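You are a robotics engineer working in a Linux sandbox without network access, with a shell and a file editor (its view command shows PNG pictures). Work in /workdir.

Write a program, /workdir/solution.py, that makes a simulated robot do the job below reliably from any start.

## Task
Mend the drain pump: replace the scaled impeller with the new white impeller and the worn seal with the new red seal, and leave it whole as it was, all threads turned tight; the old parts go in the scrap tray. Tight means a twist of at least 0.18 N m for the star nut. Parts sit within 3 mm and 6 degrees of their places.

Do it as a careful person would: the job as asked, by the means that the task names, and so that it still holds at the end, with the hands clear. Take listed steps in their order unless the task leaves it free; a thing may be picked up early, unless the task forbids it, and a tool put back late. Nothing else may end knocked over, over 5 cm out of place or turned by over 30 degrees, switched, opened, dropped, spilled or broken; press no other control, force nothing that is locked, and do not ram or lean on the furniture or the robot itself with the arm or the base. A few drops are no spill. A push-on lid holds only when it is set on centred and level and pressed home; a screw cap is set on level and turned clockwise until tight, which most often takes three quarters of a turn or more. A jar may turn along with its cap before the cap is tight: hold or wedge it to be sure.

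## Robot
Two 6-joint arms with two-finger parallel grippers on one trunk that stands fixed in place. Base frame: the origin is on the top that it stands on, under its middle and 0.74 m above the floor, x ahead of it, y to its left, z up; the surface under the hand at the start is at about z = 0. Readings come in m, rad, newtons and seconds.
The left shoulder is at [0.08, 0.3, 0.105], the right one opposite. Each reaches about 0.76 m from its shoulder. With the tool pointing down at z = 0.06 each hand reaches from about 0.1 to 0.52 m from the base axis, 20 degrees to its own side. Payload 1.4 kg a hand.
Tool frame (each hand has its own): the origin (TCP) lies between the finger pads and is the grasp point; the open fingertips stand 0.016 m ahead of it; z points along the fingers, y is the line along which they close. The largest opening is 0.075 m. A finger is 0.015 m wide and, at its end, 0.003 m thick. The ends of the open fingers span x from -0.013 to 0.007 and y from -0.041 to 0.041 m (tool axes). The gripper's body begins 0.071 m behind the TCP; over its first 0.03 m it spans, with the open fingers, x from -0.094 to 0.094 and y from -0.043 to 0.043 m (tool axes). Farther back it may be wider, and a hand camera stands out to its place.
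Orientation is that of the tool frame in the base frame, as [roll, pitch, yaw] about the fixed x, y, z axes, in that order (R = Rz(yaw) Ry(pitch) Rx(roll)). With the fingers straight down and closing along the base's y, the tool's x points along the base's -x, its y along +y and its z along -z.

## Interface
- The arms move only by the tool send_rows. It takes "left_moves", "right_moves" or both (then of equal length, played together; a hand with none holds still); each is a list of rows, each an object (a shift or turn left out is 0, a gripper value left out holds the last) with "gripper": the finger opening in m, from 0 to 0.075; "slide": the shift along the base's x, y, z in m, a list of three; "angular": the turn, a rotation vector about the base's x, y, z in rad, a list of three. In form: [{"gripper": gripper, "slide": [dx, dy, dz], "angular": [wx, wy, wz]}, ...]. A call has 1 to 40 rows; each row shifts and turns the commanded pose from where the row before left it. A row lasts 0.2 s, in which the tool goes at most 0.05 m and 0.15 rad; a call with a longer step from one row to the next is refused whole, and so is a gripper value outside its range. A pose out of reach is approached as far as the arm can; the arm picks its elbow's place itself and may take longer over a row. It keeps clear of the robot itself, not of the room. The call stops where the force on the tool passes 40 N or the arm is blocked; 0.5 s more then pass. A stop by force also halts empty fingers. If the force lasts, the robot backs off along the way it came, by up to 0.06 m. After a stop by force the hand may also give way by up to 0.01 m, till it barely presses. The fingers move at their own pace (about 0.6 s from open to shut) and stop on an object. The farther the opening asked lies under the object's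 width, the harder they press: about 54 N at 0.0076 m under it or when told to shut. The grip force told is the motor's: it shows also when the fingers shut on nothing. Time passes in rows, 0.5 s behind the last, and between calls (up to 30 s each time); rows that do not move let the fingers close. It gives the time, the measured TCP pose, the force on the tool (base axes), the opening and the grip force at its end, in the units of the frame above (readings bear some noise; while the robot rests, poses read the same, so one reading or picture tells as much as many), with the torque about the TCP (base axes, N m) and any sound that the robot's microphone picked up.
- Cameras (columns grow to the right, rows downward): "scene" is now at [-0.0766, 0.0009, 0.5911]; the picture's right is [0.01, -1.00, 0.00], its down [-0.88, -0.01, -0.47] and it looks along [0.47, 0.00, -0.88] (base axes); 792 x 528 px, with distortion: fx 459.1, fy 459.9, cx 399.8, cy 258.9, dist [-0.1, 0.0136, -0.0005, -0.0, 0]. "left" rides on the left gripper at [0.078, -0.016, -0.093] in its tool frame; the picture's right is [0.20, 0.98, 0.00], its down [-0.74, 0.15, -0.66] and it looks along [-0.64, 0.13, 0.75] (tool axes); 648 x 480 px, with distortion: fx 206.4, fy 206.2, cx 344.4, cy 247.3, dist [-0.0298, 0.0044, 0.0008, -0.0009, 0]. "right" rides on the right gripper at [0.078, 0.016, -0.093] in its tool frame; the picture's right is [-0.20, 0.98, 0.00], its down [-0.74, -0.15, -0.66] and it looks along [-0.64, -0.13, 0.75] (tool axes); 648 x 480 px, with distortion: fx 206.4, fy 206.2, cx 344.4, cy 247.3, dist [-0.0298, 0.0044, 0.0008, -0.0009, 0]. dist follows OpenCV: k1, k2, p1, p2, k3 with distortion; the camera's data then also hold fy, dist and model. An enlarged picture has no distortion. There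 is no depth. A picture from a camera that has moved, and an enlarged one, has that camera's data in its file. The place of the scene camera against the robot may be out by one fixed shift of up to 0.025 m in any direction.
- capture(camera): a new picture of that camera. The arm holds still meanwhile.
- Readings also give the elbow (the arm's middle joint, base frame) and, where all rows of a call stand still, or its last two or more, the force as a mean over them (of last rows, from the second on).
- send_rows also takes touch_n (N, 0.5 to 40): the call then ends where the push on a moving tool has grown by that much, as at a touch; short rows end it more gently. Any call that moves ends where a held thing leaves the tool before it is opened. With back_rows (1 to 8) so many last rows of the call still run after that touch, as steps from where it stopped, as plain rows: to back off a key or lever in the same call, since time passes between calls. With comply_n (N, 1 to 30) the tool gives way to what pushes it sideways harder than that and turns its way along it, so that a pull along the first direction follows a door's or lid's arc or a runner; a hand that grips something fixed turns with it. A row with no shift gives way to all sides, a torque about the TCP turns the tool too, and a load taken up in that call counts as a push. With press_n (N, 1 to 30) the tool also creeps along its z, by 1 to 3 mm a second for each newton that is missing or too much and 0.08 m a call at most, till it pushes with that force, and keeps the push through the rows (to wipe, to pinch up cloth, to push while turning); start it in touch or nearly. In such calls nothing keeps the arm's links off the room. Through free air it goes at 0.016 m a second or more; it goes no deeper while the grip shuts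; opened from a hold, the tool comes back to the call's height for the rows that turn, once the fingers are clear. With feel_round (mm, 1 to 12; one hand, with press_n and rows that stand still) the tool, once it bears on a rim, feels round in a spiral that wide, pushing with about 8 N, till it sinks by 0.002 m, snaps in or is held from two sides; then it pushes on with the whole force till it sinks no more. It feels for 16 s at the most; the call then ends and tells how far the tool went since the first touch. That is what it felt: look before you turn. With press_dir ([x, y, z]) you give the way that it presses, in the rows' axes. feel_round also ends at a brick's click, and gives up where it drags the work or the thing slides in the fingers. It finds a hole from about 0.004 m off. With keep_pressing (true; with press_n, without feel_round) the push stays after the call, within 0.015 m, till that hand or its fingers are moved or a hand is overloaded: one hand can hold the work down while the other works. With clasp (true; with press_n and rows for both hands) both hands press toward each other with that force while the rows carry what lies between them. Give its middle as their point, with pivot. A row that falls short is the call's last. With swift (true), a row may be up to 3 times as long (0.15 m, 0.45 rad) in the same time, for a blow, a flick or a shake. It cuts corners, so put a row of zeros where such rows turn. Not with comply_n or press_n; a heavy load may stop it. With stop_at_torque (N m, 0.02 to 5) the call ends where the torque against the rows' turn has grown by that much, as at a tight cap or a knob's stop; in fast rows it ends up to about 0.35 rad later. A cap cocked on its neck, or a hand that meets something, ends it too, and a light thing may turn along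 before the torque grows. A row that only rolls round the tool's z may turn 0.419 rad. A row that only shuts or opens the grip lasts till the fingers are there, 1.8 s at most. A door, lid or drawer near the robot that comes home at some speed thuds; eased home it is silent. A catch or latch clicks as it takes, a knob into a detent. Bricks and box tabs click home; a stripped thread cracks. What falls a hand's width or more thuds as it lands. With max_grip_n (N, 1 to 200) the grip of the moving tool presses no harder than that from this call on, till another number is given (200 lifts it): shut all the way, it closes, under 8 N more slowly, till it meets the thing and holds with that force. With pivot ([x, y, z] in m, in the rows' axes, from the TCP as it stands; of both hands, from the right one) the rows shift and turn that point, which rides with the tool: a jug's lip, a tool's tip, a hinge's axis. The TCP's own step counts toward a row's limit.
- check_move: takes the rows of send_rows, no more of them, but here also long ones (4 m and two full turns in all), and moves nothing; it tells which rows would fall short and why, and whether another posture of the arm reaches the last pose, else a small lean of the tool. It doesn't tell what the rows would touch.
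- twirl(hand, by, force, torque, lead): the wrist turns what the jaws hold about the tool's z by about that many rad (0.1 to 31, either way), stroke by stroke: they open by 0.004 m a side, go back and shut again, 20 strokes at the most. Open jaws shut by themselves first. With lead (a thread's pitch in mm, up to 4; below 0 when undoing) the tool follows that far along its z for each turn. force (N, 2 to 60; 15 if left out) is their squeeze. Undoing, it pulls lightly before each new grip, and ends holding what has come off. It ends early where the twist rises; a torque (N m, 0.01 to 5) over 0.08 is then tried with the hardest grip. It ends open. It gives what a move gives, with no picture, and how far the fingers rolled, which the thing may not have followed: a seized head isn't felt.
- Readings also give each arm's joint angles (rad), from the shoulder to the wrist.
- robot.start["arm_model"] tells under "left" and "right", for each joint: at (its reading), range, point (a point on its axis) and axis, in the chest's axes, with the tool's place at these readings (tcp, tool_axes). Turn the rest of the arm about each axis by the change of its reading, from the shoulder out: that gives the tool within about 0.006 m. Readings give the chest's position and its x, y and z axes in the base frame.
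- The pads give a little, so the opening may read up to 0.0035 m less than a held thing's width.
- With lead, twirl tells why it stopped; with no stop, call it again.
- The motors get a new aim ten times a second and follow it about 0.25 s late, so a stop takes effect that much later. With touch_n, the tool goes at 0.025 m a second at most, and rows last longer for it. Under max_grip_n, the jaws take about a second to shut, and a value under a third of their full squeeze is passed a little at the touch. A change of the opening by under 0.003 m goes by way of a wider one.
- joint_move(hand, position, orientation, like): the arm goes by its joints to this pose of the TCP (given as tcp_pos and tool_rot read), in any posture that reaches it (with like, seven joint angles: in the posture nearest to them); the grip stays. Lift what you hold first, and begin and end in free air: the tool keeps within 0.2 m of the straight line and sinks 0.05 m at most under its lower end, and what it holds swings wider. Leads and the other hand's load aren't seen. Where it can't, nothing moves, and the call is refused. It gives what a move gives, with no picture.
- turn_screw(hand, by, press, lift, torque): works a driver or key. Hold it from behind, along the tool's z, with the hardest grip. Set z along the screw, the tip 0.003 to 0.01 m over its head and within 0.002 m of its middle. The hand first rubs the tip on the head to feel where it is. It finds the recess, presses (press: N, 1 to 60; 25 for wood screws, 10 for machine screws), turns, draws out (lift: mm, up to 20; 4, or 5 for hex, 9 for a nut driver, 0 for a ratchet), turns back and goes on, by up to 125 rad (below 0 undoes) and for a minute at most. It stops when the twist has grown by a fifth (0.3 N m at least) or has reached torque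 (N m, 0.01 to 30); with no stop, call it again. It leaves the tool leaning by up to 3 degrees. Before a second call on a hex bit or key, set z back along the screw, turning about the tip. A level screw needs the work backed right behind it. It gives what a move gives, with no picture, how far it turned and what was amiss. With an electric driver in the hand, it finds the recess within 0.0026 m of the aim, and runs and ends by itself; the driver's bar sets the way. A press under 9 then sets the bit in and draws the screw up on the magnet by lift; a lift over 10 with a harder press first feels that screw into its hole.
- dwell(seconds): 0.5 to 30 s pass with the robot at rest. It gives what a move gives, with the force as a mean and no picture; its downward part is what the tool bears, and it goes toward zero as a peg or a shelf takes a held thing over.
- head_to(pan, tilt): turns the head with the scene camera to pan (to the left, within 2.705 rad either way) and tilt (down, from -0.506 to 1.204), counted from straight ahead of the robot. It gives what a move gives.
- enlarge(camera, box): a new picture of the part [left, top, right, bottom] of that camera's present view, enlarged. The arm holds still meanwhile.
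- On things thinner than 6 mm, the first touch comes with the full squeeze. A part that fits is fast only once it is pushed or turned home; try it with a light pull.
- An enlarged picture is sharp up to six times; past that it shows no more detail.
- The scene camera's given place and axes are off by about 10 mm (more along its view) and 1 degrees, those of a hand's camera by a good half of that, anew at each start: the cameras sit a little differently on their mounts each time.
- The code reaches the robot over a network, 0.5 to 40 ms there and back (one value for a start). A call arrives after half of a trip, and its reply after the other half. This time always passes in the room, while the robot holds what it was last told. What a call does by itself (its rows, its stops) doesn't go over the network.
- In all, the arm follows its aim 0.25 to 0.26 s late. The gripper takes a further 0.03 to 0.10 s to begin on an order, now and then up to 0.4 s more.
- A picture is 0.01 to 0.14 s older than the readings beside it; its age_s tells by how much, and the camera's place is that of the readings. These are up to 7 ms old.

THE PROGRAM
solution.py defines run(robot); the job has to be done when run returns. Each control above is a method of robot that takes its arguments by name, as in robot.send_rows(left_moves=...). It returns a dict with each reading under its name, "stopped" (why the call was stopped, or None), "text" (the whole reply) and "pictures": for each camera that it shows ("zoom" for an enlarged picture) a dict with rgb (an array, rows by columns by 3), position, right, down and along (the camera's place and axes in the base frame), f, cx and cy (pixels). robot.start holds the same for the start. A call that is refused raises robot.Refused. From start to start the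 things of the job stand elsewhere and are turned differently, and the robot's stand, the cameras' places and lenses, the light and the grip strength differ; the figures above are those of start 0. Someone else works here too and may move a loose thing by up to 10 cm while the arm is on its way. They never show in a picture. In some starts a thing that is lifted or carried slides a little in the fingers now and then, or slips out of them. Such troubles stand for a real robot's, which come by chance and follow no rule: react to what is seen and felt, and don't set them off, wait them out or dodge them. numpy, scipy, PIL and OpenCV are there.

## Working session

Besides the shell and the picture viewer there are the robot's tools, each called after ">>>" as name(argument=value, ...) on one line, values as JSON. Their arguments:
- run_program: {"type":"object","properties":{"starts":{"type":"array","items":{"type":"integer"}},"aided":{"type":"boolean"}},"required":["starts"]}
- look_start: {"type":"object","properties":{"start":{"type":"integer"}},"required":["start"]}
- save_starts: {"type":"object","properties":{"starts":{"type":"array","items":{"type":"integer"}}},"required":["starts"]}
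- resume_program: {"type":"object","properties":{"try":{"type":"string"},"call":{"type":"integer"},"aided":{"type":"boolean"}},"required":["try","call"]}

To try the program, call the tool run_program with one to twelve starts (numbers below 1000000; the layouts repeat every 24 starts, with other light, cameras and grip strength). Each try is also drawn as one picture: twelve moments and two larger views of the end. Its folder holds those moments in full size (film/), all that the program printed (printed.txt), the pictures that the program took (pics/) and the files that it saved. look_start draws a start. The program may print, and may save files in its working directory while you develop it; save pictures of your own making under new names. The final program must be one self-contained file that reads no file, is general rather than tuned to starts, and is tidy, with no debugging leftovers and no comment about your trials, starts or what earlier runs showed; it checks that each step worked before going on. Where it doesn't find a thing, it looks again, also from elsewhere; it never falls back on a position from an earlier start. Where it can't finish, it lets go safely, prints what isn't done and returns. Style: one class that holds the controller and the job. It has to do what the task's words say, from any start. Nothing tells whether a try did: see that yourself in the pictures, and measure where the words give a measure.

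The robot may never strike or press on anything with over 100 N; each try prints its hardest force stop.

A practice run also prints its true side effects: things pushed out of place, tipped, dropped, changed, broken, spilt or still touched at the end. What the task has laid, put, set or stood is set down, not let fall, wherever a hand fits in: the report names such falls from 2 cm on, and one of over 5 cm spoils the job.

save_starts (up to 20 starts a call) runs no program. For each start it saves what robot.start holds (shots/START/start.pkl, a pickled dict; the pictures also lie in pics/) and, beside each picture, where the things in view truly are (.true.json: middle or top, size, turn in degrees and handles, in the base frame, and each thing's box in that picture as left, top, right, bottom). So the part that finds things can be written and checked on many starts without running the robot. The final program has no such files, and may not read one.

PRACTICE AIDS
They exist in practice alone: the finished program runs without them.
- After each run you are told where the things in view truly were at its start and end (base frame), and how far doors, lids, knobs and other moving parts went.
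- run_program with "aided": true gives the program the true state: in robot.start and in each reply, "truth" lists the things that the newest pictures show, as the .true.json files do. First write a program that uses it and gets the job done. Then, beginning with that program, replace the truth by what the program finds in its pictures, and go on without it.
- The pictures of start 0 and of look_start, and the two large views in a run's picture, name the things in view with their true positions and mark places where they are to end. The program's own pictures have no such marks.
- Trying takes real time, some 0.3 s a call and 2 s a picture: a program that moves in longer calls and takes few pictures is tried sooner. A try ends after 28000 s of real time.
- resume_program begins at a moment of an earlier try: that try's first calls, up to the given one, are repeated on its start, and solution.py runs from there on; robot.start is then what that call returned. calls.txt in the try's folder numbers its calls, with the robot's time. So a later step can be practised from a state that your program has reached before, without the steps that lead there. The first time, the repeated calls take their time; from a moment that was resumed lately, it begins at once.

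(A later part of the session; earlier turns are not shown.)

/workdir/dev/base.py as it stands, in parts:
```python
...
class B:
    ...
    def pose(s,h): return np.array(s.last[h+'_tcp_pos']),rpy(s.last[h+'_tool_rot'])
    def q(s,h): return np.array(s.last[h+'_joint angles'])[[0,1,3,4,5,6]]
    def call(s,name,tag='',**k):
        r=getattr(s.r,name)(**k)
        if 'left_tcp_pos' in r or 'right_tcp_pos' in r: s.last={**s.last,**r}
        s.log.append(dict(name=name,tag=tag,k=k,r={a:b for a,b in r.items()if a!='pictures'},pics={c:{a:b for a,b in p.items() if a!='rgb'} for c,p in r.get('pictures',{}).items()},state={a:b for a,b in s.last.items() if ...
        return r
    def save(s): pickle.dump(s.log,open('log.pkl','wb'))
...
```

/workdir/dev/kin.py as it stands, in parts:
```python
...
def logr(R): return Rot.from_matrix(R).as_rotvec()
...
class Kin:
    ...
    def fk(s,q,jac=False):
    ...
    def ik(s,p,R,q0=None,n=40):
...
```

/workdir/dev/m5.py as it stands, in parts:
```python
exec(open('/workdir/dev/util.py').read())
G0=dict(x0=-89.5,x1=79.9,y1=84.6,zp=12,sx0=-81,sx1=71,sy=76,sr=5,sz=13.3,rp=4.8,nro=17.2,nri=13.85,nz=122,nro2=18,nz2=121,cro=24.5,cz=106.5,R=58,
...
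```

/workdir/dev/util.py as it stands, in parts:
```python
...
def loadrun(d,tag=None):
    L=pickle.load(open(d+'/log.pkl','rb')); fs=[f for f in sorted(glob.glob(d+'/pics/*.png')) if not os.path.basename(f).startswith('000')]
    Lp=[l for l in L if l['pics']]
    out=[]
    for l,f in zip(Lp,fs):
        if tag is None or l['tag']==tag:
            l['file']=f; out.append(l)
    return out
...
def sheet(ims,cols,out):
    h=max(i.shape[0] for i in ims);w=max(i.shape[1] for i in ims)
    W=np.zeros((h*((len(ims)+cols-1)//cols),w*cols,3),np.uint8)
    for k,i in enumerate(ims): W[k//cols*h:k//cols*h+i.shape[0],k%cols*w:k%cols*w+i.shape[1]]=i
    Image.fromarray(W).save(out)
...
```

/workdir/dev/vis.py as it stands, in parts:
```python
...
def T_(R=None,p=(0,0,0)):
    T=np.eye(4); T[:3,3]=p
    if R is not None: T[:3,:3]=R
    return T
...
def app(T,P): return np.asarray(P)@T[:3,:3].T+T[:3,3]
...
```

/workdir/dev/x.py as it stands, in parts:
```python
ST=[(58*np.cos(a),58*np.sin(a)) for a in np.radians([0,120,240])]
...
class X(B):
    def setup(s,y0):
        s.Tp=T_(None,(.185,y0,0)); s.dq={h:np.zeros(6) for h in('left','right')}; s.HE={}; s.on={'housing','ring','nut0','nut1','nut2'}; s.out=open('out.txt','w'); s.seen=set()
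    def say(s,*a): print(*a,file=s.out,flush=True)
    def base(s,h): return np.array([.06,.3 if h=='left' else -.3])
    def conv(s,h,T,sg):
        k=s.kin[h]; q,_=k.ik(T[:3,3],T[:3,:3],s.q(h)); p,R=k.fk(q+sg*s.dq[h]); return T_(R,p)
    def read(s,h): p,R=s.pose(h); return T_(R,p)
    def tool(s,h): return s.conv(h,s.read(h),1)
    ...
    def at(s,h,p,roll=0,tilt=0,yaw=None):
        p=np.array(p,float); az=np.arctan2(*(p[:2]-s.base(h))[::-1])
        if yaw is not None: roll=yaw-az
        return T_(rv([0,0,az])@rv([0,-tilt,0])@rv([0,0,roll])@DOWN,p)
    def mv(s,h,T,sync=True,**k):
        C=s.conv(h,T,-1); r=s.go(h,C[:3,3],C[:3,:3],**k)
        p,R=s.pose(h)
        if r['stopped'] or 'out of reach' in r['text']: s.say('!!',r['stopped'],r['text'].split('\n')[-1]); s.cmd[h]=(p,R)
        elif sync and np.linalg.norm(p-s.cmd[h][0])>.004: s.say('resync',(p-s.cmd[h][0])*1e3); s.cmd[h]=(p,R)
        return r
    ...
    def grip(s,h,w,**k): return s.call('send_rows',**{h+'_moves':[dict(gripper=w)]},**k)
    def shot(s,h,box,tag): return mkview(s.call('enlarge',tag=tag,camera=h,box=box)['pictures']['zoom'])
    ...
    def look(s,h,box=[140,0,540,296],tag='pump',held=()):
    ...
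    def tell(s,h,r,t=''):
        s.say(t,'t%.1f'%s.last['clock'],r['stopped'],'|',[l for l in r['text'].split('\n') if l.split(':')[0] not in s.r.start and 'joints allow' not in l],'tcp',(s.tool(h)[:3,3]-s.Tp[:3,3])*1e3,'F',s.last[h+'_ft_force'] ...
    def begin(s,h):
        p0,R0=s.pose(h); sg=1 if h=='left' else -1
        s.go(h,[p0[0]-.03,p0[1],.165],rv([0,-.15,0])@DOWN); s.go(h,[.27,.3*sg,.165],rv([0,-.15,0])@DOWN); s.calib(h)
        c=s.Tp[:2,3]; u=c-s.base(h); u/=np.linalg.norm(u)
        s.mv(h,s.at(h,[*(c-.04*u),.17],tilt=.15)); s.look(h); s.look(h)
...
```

```bash
cd /workdir; cut -c1-420 $(ls -d runs/* | tail -1)/out.txt
```

```text
handeye 0.9831932773109243
pump q0.94 tcp [-12.7  36.8 169.8] tilt [ 6.1 -7.1] pred [-0.7  0.8  0.7] aim [-2.  -0.7 -0.5] w74.9 F [0.5, 1.7, -1.7]
pump q0.94 tcp [-12.5  36.2 170.2] tilt [ 6.1 -7.1] pred [-0.2  0.6 -0.4] aim [-2.1 -0.3 -0.8] w74.9 F [0.5, 1.7, -1.7]
resync [ 2.9 -0.9  3.6]
pump q0.94 tcp [-25.7  48.9 148.1] tilt [ 0.7 -0.9] pred [-0.4  0.4  0.5] aim [-0.3  0.2  0.3] w44.9 F [1.0, -0.5, 1.0]
pump q0.95 tcp [-29.   50.9 144.1] tilt [-0.2  0.2] pred [-0.4 -0.   0.5] aim [-0.1 -0.5  1. ] w44.9 F [1.2, -0.9, 0.9]
pump q0.94 tcp [-29.   51.  144.1] tilt [-0.2  0.1] pred [-0.1  0.4  0.3] aim [-0.  -1.4  1.8] w44.9 F [-0.3, -0.3, 0.1]
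pump q0.96 tcp [-30.8  50.5 144. ] tilt [-0.2  0.3] pred [-0.  -0.1  0.1] aim [ 1.8 -1.6  2.8] w44.9 F [0.6, -1.1, 0.6]
ax0 1 q0.96 tcp [-30.7  49.5 144.8] tilt [-0.1  0.1] pred [1.3 0.7 0. ] aim [ 3.5 -1.2  3. ] w44.9 F [-0.4, -0.5, -0.7]
ax0 1 q0.95 tcp [-30.6  49.5 144.8] tilt [-0.1  0.1] pred [0.6 0.4 0. ] aim [ 3.7 -1.3  3. ] w44.9 F [0.1, -0.4, -0.1]
ax0 1 q0.95 tcp [-30.4  49.6 144.8] tilt [-0.1  0.1] pred [0.7 0.2 0. ] aim [ 3.7 -1.5  3. ] w44.9 F [-0.3, 0.7, -0.2]
ax0 1 q0.95 tcp [-30.4  49.6 144.8] tilt [-0.1  0.1] pred [0.4 0.2 0. ] aim [ 4.1 -1.5  3. ] w44.9 F [0.7, 0.8, -1.0]
ax0 1 q0.96 tcp [-29.2  50.  144.7] tilt [-0.1  0.1] pred [-0.1  0.   0. ] aim [ 3.4 -1.9  3.1] w44.9 F [-0.8, -0.1, 0.1]
ax0 -1 q0.95 tcp [-29.   49.4 144.7] tilt [-0.1  0.1] pred [-0.7 -0.1  0.3] aim [ 3.  -1.3  3. ] w44.9 F [0.2, -0.1, 0.1]
ax0 -1 q0.95 tcp [-29.   49.4 144.7] tilt [-0.1  0.1] pred [ 0.   0.2 -0. ] aim [ 2.4 -1.4  3. ] w44.9 F [-1.3, 0.1, 0.2]
ax0 -1 q0.95 tcp [-29.   49.4 144.7] tilt [-0.1  0.1] pred [-0.2 -0.   0.1] aim [ 2.  -1.4  3. ] w44.9 F [1.3, 0.8, 0.6]
ax0 -1 q0.95 tcp [-29.   49.4 144.7] tilt [-0.1  0.1] pred [-0.1 -0.   0.1] aim [ 1.6 -1.4  2.9] w44.9 F [-0.1, -0.2, -0.9]
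ax0 -1 q0.95 tcp [-29.   49.4 144.7] tilt [-0.1  0.1] pred [-0.3 -0.4 -0.2] aim [ 1.2 -1.2  3. ] w44.9 F [0.3, -0.9, -0.9]
ax0 -1 q0.95 tcp [-29.1  49.4 144.7] tilt [-0.1  0.1] pred [-0.5 -0.3 -0.1] aim [ 0.9 -1.   3. ] w44.9 F [-0.2, -0.2, 0.2]
ax0 -1 q0.95 tcp [-29.8  49.2 144.7] tilt [-0.1  0.1] pred [-0.6 -0.2 -0.2] aim [ 1.4 -0.8  3.1] w44.9 F [0.0, -0.4, 0.4]
ax1 1 q0.95 tcp [-29.8  49.1 144.7] tilt [-0.1  0.1] pred [-0.3 -0.1 -0.1] aim [ 1.6 -0.2  3.2] w44.9 F [0.6, -0.2, -0.2]
ax1 1 q0.96 tcp [-29.9  49.2 144.6] tilt [-0.1  0.1] pred [-0.1  0.1 -0.1] aim [1.7 0.2 3.3] w44.9 F [-0.4, -0.4, 0.7]
ax1 1 q0.96 tcp [-30.2  50.3 144. ] tilt [-0.2  0.3] pred [0.3 0.2 0.1] aim [ 1.9 -0.5  3.8] w44.9 F [0.2, -0.2, 0.0]
ax1 1 q0.96 tcp [-30.2  50.3 144. ] tilt [-0.2  0.3] pred [0.2 0.1 0.1] aim [ 1.8 -0.   3.8] w44.9 F [0.2, -0.7, 0.4]
ax1 1 q0.94 tcp [-30.9  52.  143.9] tilt [-0.2  0.4] pred [ 0.5 -0.   0.1] aim [ 2.3 -1.2  3.8] w44.9 F [1.1, -0.7, 0.5]
ax1 -1 q0.95 tcp [-31.   52.1 143.9] tilt [-0.2  0.4] pred [-0.3 -0.   0.1] aim [ 2.5 -1.8  3.8] w44.9 F [0.7, -0.6, -0.2]
ax1 -1 q0.95 tcp [-31.   52.1 143.9] tilt [-0.2  0.4] pred [ 0.  0. -0.] aim [ 2.5 -2.3  3.8] w44.9 F [-0.6, 1.2, 0.7]
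ax1 -1 q0.94 tcp [-31.   52.1 143.9] tilt [-0.2  0.4] pred [ 0.  -0.1 -0. ] aim [ 2.5 -2.7  3.8] w44.9 F [0.0, -0.2, 0.1]
ax1 -1 q0.95 tcp [-31.3  51.5 144.3] tilt [-0.2  0.3] pred [-0.1  0.4  0.4] aim [ 2.8 -2.8  3.2] w44.9 F [0.1, 1.2, -1.9]
ax1 -1 q0.95 tcp [-31.3  51.5 144.4] tilt [-0.2  0.3] pred [-0.1 -0.1  0.1] aim [ 2.9 -3.3  3.2] w44.9 F [-0.8, 1.0, -0.1]
ax1 -1 q0.96 tcp [-30.8  50.2 145.2] tilt [-0.1  0.1] pred [-0.3  0.1 -0.2] aim [ 2.5 -2.5  2.5] w44.9 F [-0.5, 0.5, -0.9]
ax1 -1 q0.94 tcp [-31.1  50.1 145.1] tilt [-0.1  0. ] pred [-0.2 -0.2 -0.1] aim [ 2.9 -2.9  2.5] w44.9 F [0.0, 0.1, -0.7]
ax2 1 q0.95 tcp [-31.3  50.  145.2] tilt [-0.1  0. ] pred [-0.1 -0.2 -0.2] aim [ 3.1 -2.7  3.1] w44.9 F [0.1, 0.5, 1.1]
ax2 1 q0.96 tcp [-31.4  49.9 145.2] tilt [-0.1  0. ] pred [-0.1  0.2  0. ] aim [ 3.3 -2.6  3.5] w44.9 F [-0.4, 0.6, -0.1]
ax2 1 q0.95 tcp [-31.3  49.6 145.2] tilt [-0.1  0. ] pred [0.4 0.1 0. ] aim [ 3.  -2.4  4. ] w44.9 F [0.2, 0.6, -0.6]
ax2 1 q0.96 tcp [-31.3  49.5 145.2] tilt [-0.1  0. ] pred [ 0.2 -0.1  0. ] aim [ 2.9 -2.3  4.5] w44.9 F [-0.8, -0.1, 0.6]
ax2 1 q0.95 tcp [-30.7  47.8 146.3] tilt [-0.  -0.2] pred [-0.3  0.3  0. ] aim [ 2.4 -0.7  3.9] w44.9 F [-0.2, 0.5, -0.4]
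ax2 -1 q0.95 tcp [-30.7  47.8 146.3] tilt [-0.  -0.2] pred [ 0. -0.  0.] aim [ 2.4 -0.6  3.4] w44.9 F [-0.8, 0.3, -1.1]
ax2 -1 q0.95 tcp [-30.7  47.8 146.3] tilt [-0.  -0.2] pred [0.5 0.1 0.1] aim [ 2.2 -0.7  2.9] w44.9 F [-0.5, 1.5, 0.0]
ax2 -1 q0.96 tcp [-30.7  47.8 146.3] tilt [-0.  -0.2] pred [-0.1 -0.1  0. ] aim [ 2.2 -0.6  2.3] w44.9 F [0.4, 0.9, -0.9]
ax2 -1 q0.95 tcp [-30.7  47.8 146.3] tilt [-0.  -0.2] pred [ 0.3 -0.1 -0.1] aim [ 2.1 -0.6  1.9] w44.9 F [0.6, -0.8, -0.1]
ax2 -1 q0.95 tcp [-30.7  47.8 146.3] tilt [-0.  -0.2] pred [ 0.2 -0.1 -0. ] aim [ 2.  -0.6  1.4] w44.9 F [-0.1, -0.7, -0.3]
ax2 -1 q0.95 tcp [-31.1  48.7 145.3] tilt [-0.1  0.1] pred [-0.1 -0.1 -0.2] aim [ 2.4 -1.5  2. ] w44.9 F [0.2, 0.8, -0.6]
ax2 -1 q0.95 tcp [-31.1  48.7 145.3] tilt [-0.1  0.1] pred [-0.   0.1 -0.1] aim [ 2.4 -1.5  1.6] w44.9 F [0.0, 0.7, 0.2]
resync [-3.2  1.2 -2.7]
pump q0.96 tcp [-31.4  51.6 111.6] tilt [-0.7  0.9] pred [-0.8 -0.1 -0.3] aim [-0.5 -0.1 -0.2] w44.9 F [-0.3, 0.6, 0.4]
pump q0.95 tcp [-29.8  50.2 111.6] tilt [-0.4  0.4] pred [0.3 0.5 0.1] aim [ 0.2 -0.2  2.2] w44.9 F [-0.1, -0.2, -0.1]
pump q0.96 tcp [-29.7  50.2 112.7] tilt [-0.2  0.2] pred [ 0.6  0.2 -0. ] aim [ 0.7 -0.3  3.4] w44.9 F [-0.1, -0.6, 0.3]
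pump q0.94 tcp [-29.1  50.6 115.8] tilt [ 0.3 -0.6] pred [-0.5 -0.1 -0.1] aim [ 1.  -0.7  1.6] w44.9 F [-0.3, 1.2, -0.3]
grip t44.4 None | ['left_mean force: [-0.54, 0.27, 0.0]', 'right_mean force: [0.13, -0.09, -0.1]'] tcp [-29.8  50.9 114.6] F [-0.4, 2.4, -0.3] M [-0.13, 0.13, 0.01] w25.4 14.0
pump q0.95 tcp [-29.   50.2 114.3] tilt [ 0. -0.] pred [-0.8  0.7  0.3] aim [ 1.3 -0.9  1.3] w25.4 F [-0.4, 2.4, -0.3]
twirl t113.1 None | ['left_mean force: [-0.35, 1.01, 1.18]', 'right_mean force: [0.09, -0.02, 0.09]', 'fingers rolled: -8.029', 'strokes: 4'] tcp [-29.9  56.2 119.9] F [0.3, 0.6, 1.4] M [-0.05, 0.0, 0.0] w74.9 0.0
pump q0.91 tcp [-30.3  58.5 120.4] tilt [-0.3  2.1] pred [ 0.4 -2.3 -0.4] aim [ 2.5 -8.3 -4.5] w74.9 F [0.3, 0.6, 1.4]
twirl t181.5 None | ['left_mean force: [0.09, -0.01, 0.17]', 'right_mean force: [0.13, 0.09, 0.28]', 'fingers rolled: -12.741', 'strokes: 5'] tcp [-27.6  50.2 127.3] F [-0.8, 0.5, 0.7] M [0.0, 0.0, -0.03] w58.9 0.2
pump q0.94 tcp [-28.1  51.  127.6] tilt [1.1 1. ] pred [ 0.6 -0.7 -0.3] aim [  0.2  -0.5 -11.5] w58.9 F [-0.8, 0.5, 0.7]
twirl t264.8 None | ['left_mean force: [-0.28, 0.23, 0.07]', 'right_mean force: [0.28, 0.28, 0.28]', 'fingers rolled: -15.708', 'strokes: 6'] tcp [-27.9  50.1 137.4] F [-0.3, 0.2, 0.0] M [0.02, -0.01, 0.02] w38.6 0.1
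pump q0.92 tcp [-28.6  50.5 137.8] tilt [1.1 0.9] pred [ 0.8 -0.5 -0.4] aim [  0.4   0.1 -21.4] w38.6 F [-0.3, 0.2, 0.0]
```

```bash
cd /workdir; cat > dev/sh.py <<'EOF'
import sys
exec(open('/workdir/dev/util.py').read())
d=sys.argv[1] if sys.argv[1]!='-' else sorted(glob.glob('/workdir/runs/*'))[-1]
tags=sys.argv[2].split(','); cols=int(sys.argv[3]); sc=float(sys.argv[4]); sel=eval('np.s_[%s]'%sys.argv[5]) if len(sys.argv)>5 else slice(None)
L=[l for l in loadrun(d) if l['tag'] in tags]
L=[L[i] for i in np.arange(len(L))[sel]]
ims=[]
for l in L:
    im=np.array(Image.open(l['file']).convert('RGB')); im=np.clip(255*(im/255)**.7,0,255).astype(np.uint8)
    im=cv2.resize(im,None,fx=sc,fy=sc,interpolation=cv2.INTER_AREA); cv2.putText(im,os.path.basename(l['file'])[:-9]+' '+l['tag'],(3,12),0,.45,(255,255,0)); ims.append(im)
sheet(ims,cols,'/workdir/v/a.png'); print(len(L))
EOF
python3 dev/sh.py - nut 3 .7
```

```text
5
```

View /workdir/v/a.png

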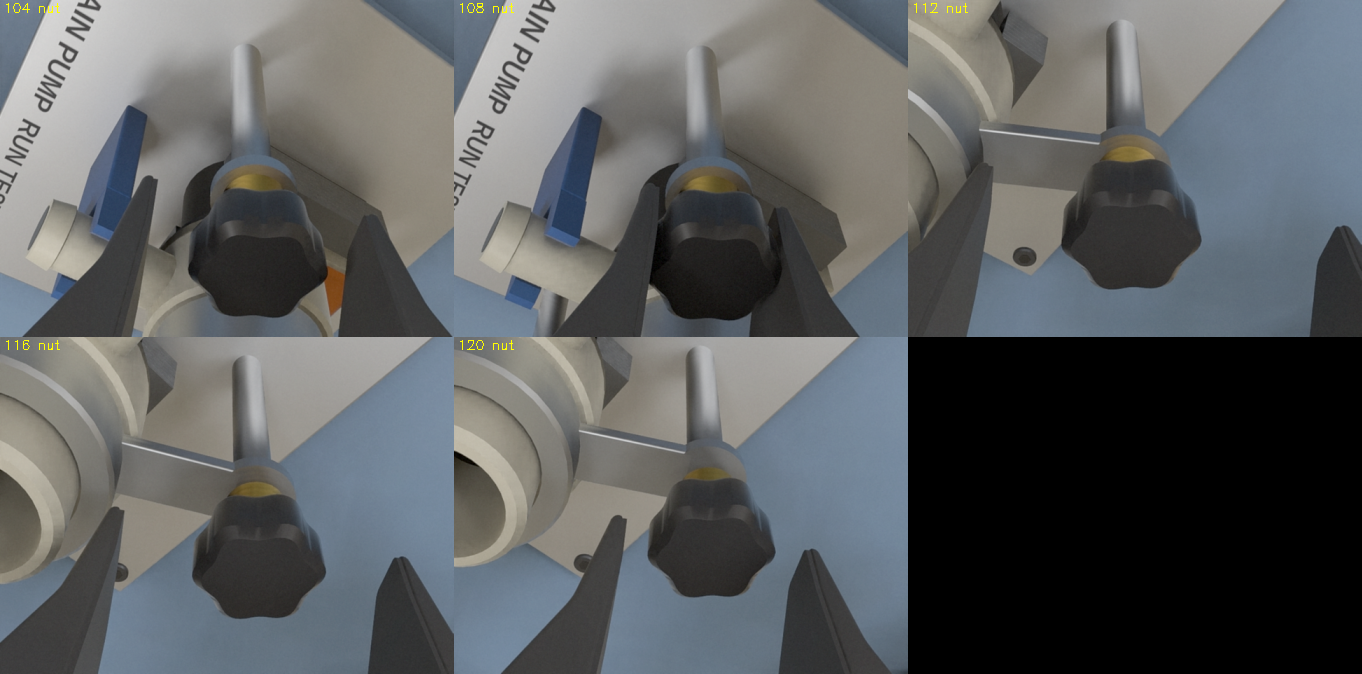

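```bash
cd /workdir; cat >> dev/x.py <<'EOF'
import time
def _path(s,h,Ts,grips=None,conv=True,**k):
    rows=[];p0,R0=s.cmd[h]
    for i,T in enumerate(Ts):
        C=s.conv(h,T,-1) if conv else T
        rows.append(dict(slide=(C[:3,3]-p0).tolist(),angular=logr(C[:3,:3]@R0.T).tolist())); p0,R0=C[:3,3],C[:3,:3]
        if grips and i in grips: rows[-1]['gripper']=grips[i]
    s.cmd[h]=(p0,R0); r=s.call('send_rows',**{h+'_moves':rows},**k)
    if r['stopped'] or 'out of reach' in r['text']: s.say('!!',r['stopped'],r['text'].split('\n')[-1]); s.cmd[h]=s.pose(h)
    return r
X.path=_path
def _jog(s,h,dqs,**k):
    kin=s.kin[h]; p,R=s.cmd[h]; q,_=kin.ik(p,R,s.q(h))
    return s.path(h,[T_(*kin.fk(q+d)[::-1]) for d in dqs],conv=False,**k)
X.jog=_jog
EOF
cat > dev/e3.py <<'EOF'
def run(robot):
    b=X(robot); t0=time.time()
    try:
        T={t['name']:t for t in robot.start['truth']}
        b.setup(T['pump housing']['centre'][1]); h='left'; b.begin(h)
        n=app(b.Tp,[ST[1][0]/1e3,ST[1][1]/1e3,0])
        G=b.at(h,n+[0,0,.14]); b.mv(h,G,grip=.045); b.look(h);b.look(h)
        rng=np.random.default_rng(0)
        u=np.array([1,-1,-.5,1.5,1.5,1.5])
        for name,seq in (('once',[.012*u,.006*u,0*u]),('dith',[a*u for a in(.012,-.01,.008,-.006,.005,-.004,.003,-.002,0)]),('dith2',[a*u for a in(.01,.01,-.007,-.007,.005,.005,-.004,-.004,.003,.003,-.002,-.002,0)])):
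            E=[]
            for i in range(6):
                d=rng.uniform(-.001,.001,3); G2=G.copy(); G2[:3,3]+=d; dq=b.dq[h].copy()
                b.mv(h,G2,sync=False); b.jog(h,seq); Tt=b.look(h,tag='t'); b.dq[h]=dq; E.append((Tt[:3,3]-G2[:3,3])*1e3)
            print(name,np.mean(E,0),np.round(np.std(E,0),2).tolist())
        print('real',time.time()-t0,b.last['clock'])
        b.mv(h,b.at(h,n+[0,0,.135],roll=-2.05),grip=.038); z=.113
        b.mv(h,b.at(h,n+[0,0,z],roll=-2.05),step=.01); b.look(h)
        for i in range(22):
            b.tell(h,b.grip(h,0,max_grip_n=25),'grip')
            N=28 if i==0 else 14 if i<6 else 10
            r=b.path(h,[b.at(h,n+[0,0,z+.00067*t],roll=-2.05+4.1*t) for t in np.arange(1,N+1)/N],swift=N<28); z+=.00065
            b.tell(h,r,'turn%d'%i)
            if i>6:
                z0=b.tool(h)[2,3]
                b.tell(h,b.path(h,[b.at(h,n+[0,0,z+d],roll=2.05) for d in(.003,.006,.008)]),'pull')
                if b.tool(h)[2,3]-z0>.004: break
                b.path(h,[b.at(h,n+[0,0,z],roll=2.05)])
            if i%4==0: b.look(h); b.shot(h,[270,160,420,271],'nut')
            b.grip(h,.036)
            b.tell(h,b.path(h,[b.at(h,n+[0,0,z],roll=2.05-4.1*t) for t in np.arange(1,11)/10],swift=True),'back')
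        b.shot(h,[270,160,420,271],'nut')
        b.mv(h,b.at(h,n+[0,0,z+.025],roll=2.05),step=.005); b.shot(h,[270,160,420,271],'nut')
        b.mv(h,b.at(h,n+[0,0,z+.025],roll=0)); b.shot(h,[270,140,420,251],'nut')
        print('real',time.time()-t0,b.last['clock'])
    finally: b.save()
EOF
cat dev/kin.py dev/vis.py dev/base.py dev/x.py dev/e3.py > solution.py
```

```text
(no output)
```

>>> run_program(starts=[0], aided=true)

```text
start 0: the program ran to its end; ended at 154 s after 120 calls; force stops 0; side effects: dp nut1 is still touched; picture: runs/007_start0/film.png
truly, at the start (base frame, m): white impeller middle [0.254, -0.384, 0.027], turned 33.0 degrees; red seal middle [0.315, -0.257, 0.021], turned -66.0 degrees; pump housing middle [0.167, 0.0, 0.091], turned -90.0 degrees; clamp ring middle [0.2, 0.0, 0.097], turned -90.0 degrees; star nut middle [0.243, 0.0, 0.105], turned -90.0 degrees; star nut middle [0.156, 0.05, 0.105], turned -90.0 degrees; star nut middle [0.156, -0.05, 0.105], turned -90.0 degrees; worn seal middle [0.185, 0.0, 0.058], turned -90.0 degrees; scrap top [0.262, 0.326, 0.004], turned -112.0 degrees; scrap tray middle [0.262, 0.326, 0.015], turned -112.0 degrees; spares block middle [0.302, -0.228, 0.011], turned -66.0 degrees; bench meter middle [0.49, -0.46, 0.045], turned -90.0 degrees; second bench meter range knob middle [0.363, -0.521, 0.05], turned to 0.0 degrees (shut 0.0, open 180.0); pump leaflet middle [0.486, 0.123, 0.133], turned -83.0 degrees
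truly, at the end (base frame, m): white impeller middle [0.254, -0.384, 0.027], turned 33.0 degrees; red seal middle [0.315, -0.257, 0.021], turned -66.0 degrees; pump housing middle [0.167, 0.0, 0.091], turned -90.0 degrees; clamp ring middle [0.2, 0.0, 0.097], turned -90.0 degrees; star nut middle [0.159, 0.05, 0.136], turned -24.0 degrees; star nut middle [0.156, -0.05, 0.105], turned -90.0 degrees; worn seal middle [0.185, 0.0, 0.058], turned -90.0 degrees; scrap top [0.262, 0.326, 0.004], turned -112.0 degrees; spares block middle [0.302, -0.228, 0.011], turned -66.0 degrees; bench meter middle [0.49, -0.46, 0.045], turned -90.0 degrees; second bench meter range knob middle [0.363, -0.521, 0.05], turned to 0.0 degrees (shut 0.0, open 180.0); scrap tray middle [0.262, 0.326, 0.015], turned -112.0 degrees; pump leaflet middle [0.486, 0.123, 0.133], turned -83.0 degrees
truly, parts that move: second bench meter range knob turns from 0 (shut) to 180 (open) degrees: 0 at the start, 0 to 0 on the way, 0 at the end
once [-4.6  1.3 -2.7] [0.62, 0.41, 0.81]
dith [-4.3 -0.6 -4.7] [0.79, 0.33, 0.58]
dith2 [-4.5 -0.9 -5.7] [0.24, 0.61, 0.35]
real 73.33447980880737 59.7
real 172.62525582313538 153.8
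```

```bash
cd /workdir; grep -v '^t q' $(ls -d runs/* | tail -1)/out.txt | sed -e "s/None | //; s/\['left_mean[^]]*\]', 'right_mean[^]]*\]'\]//" | cut -c1-150; python3 dev/sh.py - nut 4 .6 -4:
```

```text
handeye 0.9831932773109243
pump q0.95 tcp [-12.4  36.5 170.3] tilt [ 6.1 -7.1] pred [-0.5  0.8  0.6] aim [-2.5 -0.4 -0.9] w74.9 F [0.5, 1.0, -1.2]
pump q0.94 tcp [-12.4  36.5 170.3] tilt [ 6.1 -7.2] pred [ 0. -0.  0.] aim [-2.5 -0.4 -0.9] w74.9 F [0.5, 1.0, -1.2]
resync [ 3.7 -0.4  3.5]
pump q0.93 tcp [-24.4  48.8 143.2] tilt [ 1. -1.] pred [-0.9  1.   0.4] aim [-0.6  0.6  0.2] w44.9 F [0.5, 0.8, 0.4]
pump q0.93 tcp [-24.4  48.8 143.2] tilt [ 1. -1.] pred [-0.5  0.6  0.2] aim [-0.3  0.4  0.1] w44.9 F [0.5, 0.8, 0.4]
resync [-4.9 -1.5 -4.8]
pump q0.96 tcp [-30.5  52.3 111.7] tilt [0.1 0.9] pred [ 2.3 -0.7  1. ] aim [ 0.6 -1.8  0.9] w37.8 F [0.5, -0.7, 1.1]
grip t66.2  tcp [-28.8  51.  112.6] F [-0.4, -1.1, 0.4] M [-0.02, -0.06, -0.03] w25.0 26.1
turn0 t72.3 [] tcp [-27.7  50.7 111.8] F [0.5, -0.9, 1.4] M [-0.08, -0.27, -0.05] w25.0 26.3
pump q0.94 tcp [-28.   51.5 112.3] tilt [-0.2 -0.1] pred [ 0.3 -0.8 -0.4] aim [-1.1 -1.   1.6] w25.0 F [0.5, -0.9, 1.4]
back t76.0 [] tcp [-28.5  51.1 112.6] F [0.2, 0.6, -1.5] M [-0.03, -0.01, 0.03] w36.3 0.1
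grip t77.3  tcp [-28.5  50.8 112.5] F [-0.9, 0.4, 0.3] M [0.0, -0.01, -0.01] w25.4 21.2
turn1 t80.6 [] tcp [-28.4  51.3 111.9] F [-1.4, 0.1, -3.6] M [-0.18, -0.26, -0.06] w25.4 21.4
back t84.3 [] tcp [-28.5  51.  113.2] F [0.4, -2.1, 1.3] M [-0.04, -0.01, 0.05] w36.3 0.1
grip t85.7  tcp [-29.   50.8 113.3] F [-0.3, -1.3, 1.7] M [0.11, 0.01, -0.02] w25.4 20.8
turn2 t89.0 [] tcp [-28.6  51.3 112.3] F [-1.5, 0.5, -0.4] M [-0.24, -0.24, -0.05] w25.4 20.5
back t92.6 [] tcp [-29.2  51.8 114.4] F [-0.5, 0.1, -1.2] M [0.03, 0.01, -0.02] w36.3 0.0
grip t94.1  tcp [-28.6  50.7 114.5] F [-1.8, 0.5, 0.4] M [-0.12, 0.01, 0.05] w25.0 20.7
turn3 t97.4 [] tcp [-29.2  50.9 113.6] F [-1.0, -0.3, -0.2] M [-0.32, -0.2, -0.04] w25.0 25.8
back t100.8 [] tcp [-28.2  51.4 115.3] F [-0.1, -1.2, 0.9] M [0.05, 0.01, 0.05] w35.9 0.0
grip t102.4  tcp [-28.   50.5 115.2] F [-0.3, -0.8, -0.1] M [0.15, 0.02, -0.03] w25.0 21.0
turn4 t105.7 [] tcp [-28.5  50.9 114.2] F [-2.5, 0.9, -2.4] M [-0.11, -0.17, -0.06] w25.0 21.2
pump q0.93 tcp [-28.5  50.9 114.8] tilt [-0.4 -0.1] pred [ 0.   0.1 -0.6] aim [-0.5 -0.7  1.7] w25.0 F [-2.5, 0.9, -2.4]
back t109.2 [] tcp [-27.7  51.2 116.1] F [-0.2, 0.6, -0.5] M [-0.01, 0.02, 0.02] w35.9 0.1
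grip t110.5  tcp [-27.7  50.6 116.2] F [-1.8, 0.9, -0.4] M [0.04, 0.01, 0.03] w25.0 21.6
turn5 t113.9 [] tcp [-28.6  50.5 114.8] F [-0.8, -2.5, 0.1] M [0.02, -0.05, -0.05] w25.0 21.1
back t117.6 [] tcp [-29.7  52.3 116.1] F [0.1, 1.2, 0.0] M [-0.02, 0.01, 0.03] w36.3 0.1
grip t118.9  tcp [-29.1  51.  116.4] F [0.0, -0.6, 1.5] M [0.04, -0.03, 0.01] w25.4 21.3
turn6 t121.7 [] tcp [-29.1  51.4 115.3] F [-1.8, 0.9, -0.3] M [-0.25, -0.28, -0.04] w25.4 21.0
back t125.1 [] tcp [-27.9  51.8 115.7] F [-0.7, 0.2, -0.4] M [0.0, -0.01, -0.01] w36.3 0.1
grip t126.4  tcp [-28.1  50.5 115.6] F [0.2, -2.2, 1.8] M [0.14, -0.01, 0.0] w25.4 20.9
turn7 t128.9 [] tcp [-28.2  50.6 115. ] F [0.6, -2.0, -0.7] M [0.01, -0.09, -0.05] w25.4 20.7
pull t130.1 [] tcp [-29.2  51.2 114.8] F [-0.7, -0.4, -5.9] M [-0.2, -0.11, -0.05] w25.4 21.3
back t134.2 [] tcp [-29.2  52.1 117.4] F [-0.2, -1.1, -0.1] M [-0.01, -0.01, 0.02] w36.3 0.0
grip t135.5  tcp [-29.5  50.7 117.5] F [1.1, -2.2, -0.3] M [0.04, 0.0, 0.04] w25.0 20.9
turn8 t138.1 [] tcp [-27.9  50.9 116.4] F [0.6, -3.6, 0.2] M [0.08, 0.0, -0.07] w25.0 20.8
pull t139.2 [] tcp [-28.8  51.6 116.8] F [-1.4, -1.4, -7.4] M [-0.17, 0.01, 0.0] w25.0 20.9
pump q0.94 tcp [-28.2  51.3 116.8] tilt [-0.3 -0.1] pred [-0.1 -0.7 -0.5] aim [-0.8 -0.8  2.3] w25.0 F [0.8, 0.7, -0.5]
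back t143.4 [] tcp [-26.1  52.7 117. ] F [-0.4, -1.8, -0.2] M [-0.06, 0.0, 0.02] w35.9 0.0
grip t144.7  tcp [-26.3  50.9 117.2] F [-0.2, -0.3, 0.0] M [-0.01, 0.04, -0.04] w25.0 20.8
turn9 t147.3 [] tcp [-28.8  50.1 117.9] F [-1.3, -1.6, 0.6] M [-0.01, -0.04, -0.04] w25.0 21.5
pull t148.4 [] tcp [-29.   51.  124.8] F [-0.7, -0.3, -0.9] M [-0.03, -0.02, -0.01] w25.0 20.7
4
```

View /workdir/v/a.png

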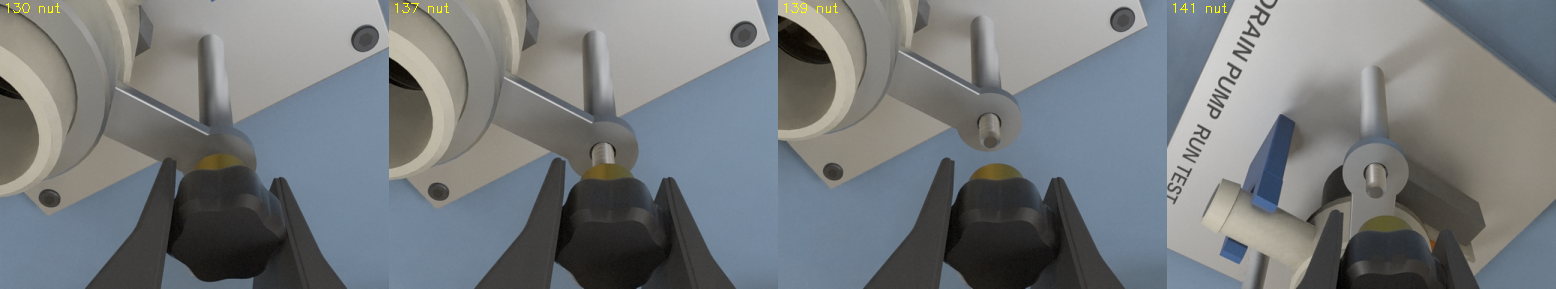

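```bash
cd /workdir; cat >> dev/x.py <<'EOF'
def _tour(s,h,tag):
    c=s.Tp[:2,3]; u=c-s.base(h); u/=np.linalg.norm(u); n=np.array([-u[1],u[0]])
    for du,dn,z,roll,tilt in [(-.03,0,.15,0,.1),(0,0,.145,1.8,0.0),(0,0,.145,0.9,0.0),(0,0,.145,-1.0,0),(0,0,.145,-1.9,0),(-.02,0,.16,0,.4)]:
        s.mv(h,s.at(h,[*(c+du*u+dn*n),z],roll,tilt),sync=False); s.look(h,box=[215,40,465,225] if tilt<.3 else [215,110,465,295],tag=tag)
X.tour=_tour
def _keep(s,name):
    pickle.dump({k:v for k,v in s.__dict__.items() if k in('dq','HE','on','seen','cmd','Tp','last')}|{'start':{k:v for k,v in s.r.start.items() if k!='pictures'}},open(name+'.pkl','wb')); s.say('KEEP',name,len(s.log),s.last['clock'])
X.keep=_keep
EOF
cat > dev/e3.py <<'EOF'
def run(robot):
    b=X(robot); t0=time.time()
    try:
        T={t['name']:t for t in robot.start['truth']}
        b.setup(T['pump housing']['centre'][1]); h='left'
        mv0=b.mv; b.mv=lambda h,T,sync=False,**k: mv0(h,T,sync=False,**k)
        b.begin(h)
        Z=[300,170,420,259]; ZZ=[250,130,450,278]
        def put(p,z,w,**k):
            b.mv(h,b.at(h,[*p,.15],tilt=.1,**k)); b.mv(h,b.at(h,[*p,z+.015],**k)); b.mv(h,b.at(h,[*p,z-.003],**k),step=.004)
            b.tell(h,b.last,'down'); b.shot(h,ZZ,'put'); b.grip(h,w); b.mv(h,b.at(h,[*p,z+.04],**k),step=.01); b.shot(h,ZZ,'put'); b.mv(h,b.at(h,[*p,.16],tilt=.1,**k))
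        for j,spot in ((1,(.15,.18)),(0,(.195,.18)),(2,(.24,.18))):
            n=app(b.Tp,[ST[j][0]/1e3,ST[j][1]/1e3,0]); z=.113
            b.mv(h,b.at(h,n+[0,0,.15],roll=-2.05,tilt=.1),grip=.04);b.mv(h,b.at(h,n+[0,0,.135],roll=-2.05));b.look(h)
            b.mv(h,b.at(h,n+[0,0,z],roll=-2.05),step=.01); b.look(h)
            for i in range(13):
                b.grip(h,0,max_grip_n=25)
                N=20 if i==0 else 10
                r=b.path(h,[b.at(h,n+[0,0,z+.00067*t],roll=-2.05+4.1*t) for t in np.arange(1,N+1)/N],swift=True); z+=.00065
                if i in(0,5): b.tell(h,r,'turn%d'%i)
                if i>7:
                    z0=b.tool(h)[2,3]
                    b.tell(h,b.path(h,[b.at(h,n+[0,0,z+d],roll=2.05) for d in(.003,.006,.008)]),'pull%d'%i)
                    if b.tool(h)[2,3]-z0>.004: break
                    b.path(h,[b.at(h,n+[0,0,z],roll=2.05)])
                b.grip(h,.036)
                b.path(h,[b.at(h,n+[0,0,z],roll=2.05-4.1*t) for t in np.arange(1,11)/10],swift=True)
            b.on.discard('nut%d'%j)
            b.mv(h,b.at(h,n+[0,0,z+.02],roll=2.05),step=.005); b.shot(h,Z,'heldnut')
            b.mv(h,b.at(h,n+[0,0,.16],roll=2.05,tilt=.1)); b.mv(h,b.at(h,n+[0,0,.16],roll=0,tilt=.15));b.shot(h,Z,'heldnut')
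            put(spot,.0205,.04)
        b.keep('nuts'); b.tour(h,'ring')
        c=b.Tp[:3,3]
        b.mv(h,b.at(h,c+[0,0,.145]),grip=.065); b.look(h); b.mv(h,b.at(h,c+[0,0,.111]),step=.01); b.look(h)
        b.tell(h,b.grip(h,0,max_grip_n=25),'grip ring'); b.look(h,tag='gripring'); b.on.discard('ring')
        for z in(.12,.13,.152):
            b.tell(h,b.mv(h,b.at(h,c+[0,0,z]),step=.004),'lift'); b.look(h,tag='heldring')
        b.mv(h,b.at(h,c+[0,0,.17],tilt=.15))
        put((.32,.15),.023,.065,yaw=np.arctan2(-.3,.125))
        b.keep('ring'); b.tour(h,'housing')
        b.mv(h,b.at(h,c+[0,0,.145]),grip=.05); b.look(h); b.mv(h,b.at(h,c+[0,0,.116]),step=.01); b.look(h)
        b.tell(h,b.grip(h,0,max_grip_n=25),'grip housing'); b.look(h,tag='griphousing'); b.on.discard('housing')
        for z in(.121,.126,.131,.152):
            b.tell(h,b.mv(h,b.at(h,c+[0,0,z]),step=.004),'lift'); b.look(h,tag='heldhousing')
        b.mv(h,b.at(h,c+[0,0,.19],tilt=.25)); b.mv(h,b.at(h,[.32,.03,.19],tilt=.3))
        put((.325,.03),.055,.05,yaw=np.arctan2(-.3,.125))
        b.keep('housing'); b.tour(h,'open')
        print('real',time.time()-t0,b.last['clock'])
    finally: b.save()
EOF
cat dev/kin.py dev/vis.py dev/base.py dev/x.py dev/e3.py > solution.py
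cat > dev/o.sh <<'EOF'
D=${1:-$(ls -d /workdir/runs/* | tail -1)}
sed -e "s/None | //; s/\['left_mean[^]]*\]', 'right_mean[^]]*\]'\]//; s/\[\] //; s/  */ /g" $D/out.txt | cut -c1-170
EOF
```

```text
(no output)
```

>>> run_program(starts=[0], aided=true)

```text
start 0: the program ran to its end; ended at 383 s after 264 calls; force stops 0; side effects: none; picture: runs/008_start0/film.png
truly, at the start (base frame, m): white impeller middle [0.254, -0.384, 0.027], turned 33.0 degrees; red seal middle [0.315, -0.257, 0.021], turned -66.0 degrees; pump housing middle [0.167, 0.0, 0.091], turned -90.0 degrees; clamp ring middle [0.2, 0.0, 0.097], turned -90.0 degrees; star nut middle [0.243, 0.0, 0.105], turned -90.0 degrees; star nut middle [0.156, 0.05, 0.105], turned -90.0 degrees; star nut middle [0.156, -0.05, 0.105], turned -90.0 degrees; worn seal middle [0.185, 0.0, 0.058], turned -90.0 degrees; scrap top [0.262, 0.326, 0.004], turned -112.0 degrees; scrap tray middle [0.262, 0.326, 0.015], turned -112.0 degrees; spares block middle [0.302, -0.228, 0.011], turned -66.0 degrees; bench meter middle [0.49, -0.46, 0.045], turned -90.0 degrees; second bench meter range knob middle [0.363, -0.521, 0.05], turned to 0.0 degrees (shut 0.0, open 180.0); pump leaflet middle [0.486, 0.123, 0.133], turned -83.0 degrees
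truly, at the end (base frame, m): white impeller middle [0.254, -0.384, 0.027], turned 33.0 degrees; red seal middle [0.315, -0.257, 0.021], turned -66.0 degrees; pump housing middle [0.308, 0.03, 0.035], turned -90.0 degrees; clamp ring middle [0.333, 0.151, 0.009], turned -90.0 degrees; star nut middle [0.197, 0.178, 0.013], turned -12.0 degrees; star nut middle [0.153, 0.178, 0.013], turned -12.0 degrees; star nut middle [0.242, 0.181, 0.013], turned 17.0 degrees; scaled impeller middle [0.185, 0.0, 0.053], turned -90.0 degrees; worn seal middle [0.185, 0.0, 0.059], turned -90.0 degrees; scrap top [0.262, 0.326, 0.004], turned -112.0 degrees; spares block middle [0.302, -0.228, 0.011], turned -66.0 degrees; bench meter middle [0.49, -0.46, 0.045], turned -90.0 degrees; second bench meter range knob middle [0.363, -0.521, 0.05], turned to 0.0 degrees (shut 0.0, open 180.0); pump leaflet middle [0.486, 0.123, 0.133], turned -83.0 degrees; scrap tray middle [0.262, 0.326, 0.015], turned -112.0 degrees
truly, parts that move: second bench meter range knob turns from 0 (shut) to 180 (open) degrees: 0 at the start, 0 to 0 on the way, 0 at the end
real 420.435316324234 382.7
```

```bash
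cd /workdir; bash dev/o.sh | grep -v -E '^(pump|ring|housing|open) '; python3 dev/sh.py - put,heldring,heldhousing 6 .5
```

```text
handeye 0.9831932773109243
turn0 t17.2 tcp [-29.7 49.9 112.9] F [1.1, -2.2, -0.6] M [0.14, 0.08, -0.07] w25.0 21.1
turn5 t54.5 tcp [-30.3 49.2 116.8] F [0.5, -2.4, 0.5] M [0.01, 0.07, -0.06] w25.4 26.5
pull8 t77.7 tcp [-30. 50.7 119.2] F [-1.7, -0.9, -6.2] M [-0.09, 0.01, -0.01] w25.0 20.6
pull9 t86.8 tcp [-29. 49.2 127.5] F [0.4, -0.2, 0.5] M [-0.01, -0.02, -0.01] w25.0 26.2
!! None head pan, tilt: [0.01, 1.08]
!! None head pan, tilt: [0.01, 1.08]
down t96.6 ["left hand out of reach, approached as far as the arm can: row 2 (row 2: the arm would meet the robot's body; short by 0.004 m and 0.0 rad)"] tcp [-34. 180.2 
turn0 t111.8 tcp [ 55.8 -2.6 113.5] F [-2.0, 0.0, -1.2] M [-0.01, -0.19, -0.04] w25.4 26.6
turn5 t148.3 tcp [ 56.2 -2.1 117.6] F [1.1, -3.2, 1.5] M [0.22, 0.2, -0.04] w25.4 20.8
pull8 t171.4 tcp [ 56.7 -0.4 118.7] F [-1.4, 0.4, -7.2] M [-0.18, -0.02, 0.01] w25.4 21.5
pull9 t180.5 tcp [ 57.2 -2.3 126.2] F [-0.1, -0.1, -0.5] M [-0.05, -0.01, 0.01] w25.4 21.0
down t191.6 tcp [ 9.6 178.1 21.6] F [0.5, 0.5, 1.3] M [0.0, -0.02, 0.0] w25.4 20.8
turn0 t208.3 tcp [-30.1 -51. 116.1] F [-0.2, -1.0, 1.4] M [-0.03, -0.18, -0.04] w25.0 20.6
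turn5 t245.8 tcp [-30.7 -51.2 117.8] F [-1.5, 2.1, 0.0] M [-0.19, -0.16, -0.04] w25.0 20.8
pull8 t268.8 tcp [-31.5 -50.4 120. ] F [-0.9, 1.8, -5.4] M [-0.3, -0.08, 0.0] w25.4 26.4
pull9 t278.0 tcp [-29.3 -51.6 126.4] F [-0.6, 0.2, -0.4] M [-0.02, 0.0, 0.0] w25.0 21.0
down t289.1 tcp [ 55.4 180.3 21.7] F [0.2, -0.8, -0.2] M [0.0, 0.05, 0.0] w25.0 20.6
KEEP nuts 183 292.9
grip ring t314.7 tcp [ -0. -1.2 112.9] F [-0.8, 1.0, -0.4] M [0.01, -0.02, -0.01] w49.9 20.5
gripring q0.88 tcp [ 0.9 -1.4 112.7] tilt [-0.3 -0. ] pred [-0.9 0.2 0.2] aim [-0.2 1.3 -1.9] w49.9 F [-0.8, 1.0, -0.4]
lift t315.9 tcp [ 1. -0.8 121.2] F [-0.6, 0.2, -2.0] M [-0.04, -0.03, 0.01] w49.9 20.5
heldring q0.90 tcp [ 1.2 -1.7 120.7] tilt [-0.3 -0.2] pred [-0.3 1. 0.6] aim [-1.1 1.4 -0.9] w49.9 F [-0.6, 0.2, -2.0]
lift t317.1 tcp [ 0.8 -1.7 130.1] F [-0.3, 1.2, -0.9] M [-0.01, -0.01, -0.01] w49.9 20.8
heldring q0.91 tcp [ 1.2 -1.7 130.1] tilt [-0.3 -0.2] pred [-0.4 0. 0. ] aim [-1. 1.7 -0.1] w49.9 F [-0.3, 1.2, -0.9]
lift t318.9 tcp [ 0.8 -2.8 152.4] F [-0.8, 1.8, -1.3] M [0.0, 0.02, -0.01] w49.9 21.1
heldring q0.78 tcp [ 1.8 -3. 152.8] tilt [-0.2 -0.5] pred [-1. 0.1 -0.4] aim [-1.4 2.9 -0.6] w49.9 F [-0.8, 1.8, -1.3]
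down t324.6 tcp [134.8 149.5 23. ] F [-2.0, 0.8, 0.7] M [0.03, 0.02, 0.01] w49.9 20.8
KEEP ring 216 328.4
grip housing t350.2 tcp [ -0.4 -1.6 116.9] F [1.0, -2.2, 1.1] M [0.0, 0.02, 0.07] w35.1 26.4
griphousing q0.92 tcp [ 0.6 -2. 116.4] tilt [-0.4 0.3] pred [-1. 0.4 0.5] aim [-0.2 1.9 -0.6] w35.1 F [1.0, -2.2, 1.1]
lift t351.2 tcp [ -0.2 -2.4 120.6] F [-1.0, 1.1, -0.4] M [-0.01, 0.01, -0.02] w35.1 26.8
heldhousing q0.79 tcp [ 0.7 -3.2 120.8] tilt [-0.3 0.6] pred [-0.9 0.9 -0.2] aim [-0.3 2.9 0.3] w35.1 F [-1.0, 1.1, -0.4]
lift t352.1 tcp [ 0.2 -3. 124.6] F [-0.4, 2.0, -0.9] M [0.03, -0.04, -0.01] w35.1 26.6
heldhousing q0.80 tcp [ 1. -3.8 124.4] tilt [-0.3 0.5] pred [-0.7 0.8 0.2] aim [-0.7 3.5 1.6] w35.1 F [-0.4, 2.0, -0.9]
lift t353.1 tcp [ 0.5 -4.2 129.7] F [0.1, 0.9, -0.8] M [0.01, 0.0, -0.01] w35.1 26.2
heldhousing q0.79 tcp [ 1.2 -4.6 129.8] tilt [-0.1 0.2] pred [-0.7 0.5 -0.1] aim [-1. 4.4 1.2] w35.1 F [0.1, 0.9, -0.8]
lift t354.9 tcp [ 0.7 -3. 151.8] F [-0.9, 0.5, -1.7] M [-0.03, -0.01, 0.0] w35.1 26.4
heldhousing q0.76 tcp [ 0.6 -3.1 151.9] tilt [ 0. -0.2] pred [ 0.1 0.1 -0.1] aim [-0.7 3. 0.1] w35.1 F [-0.9, 0.5, -1.7]
down t361.6 tcp [140.9 27.4 62.2] F [1.3, -1.5, 4.9] M [0.0, 0.26, 0.03] w35.1 26.3
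KEEP housing 252 365.2
17
```

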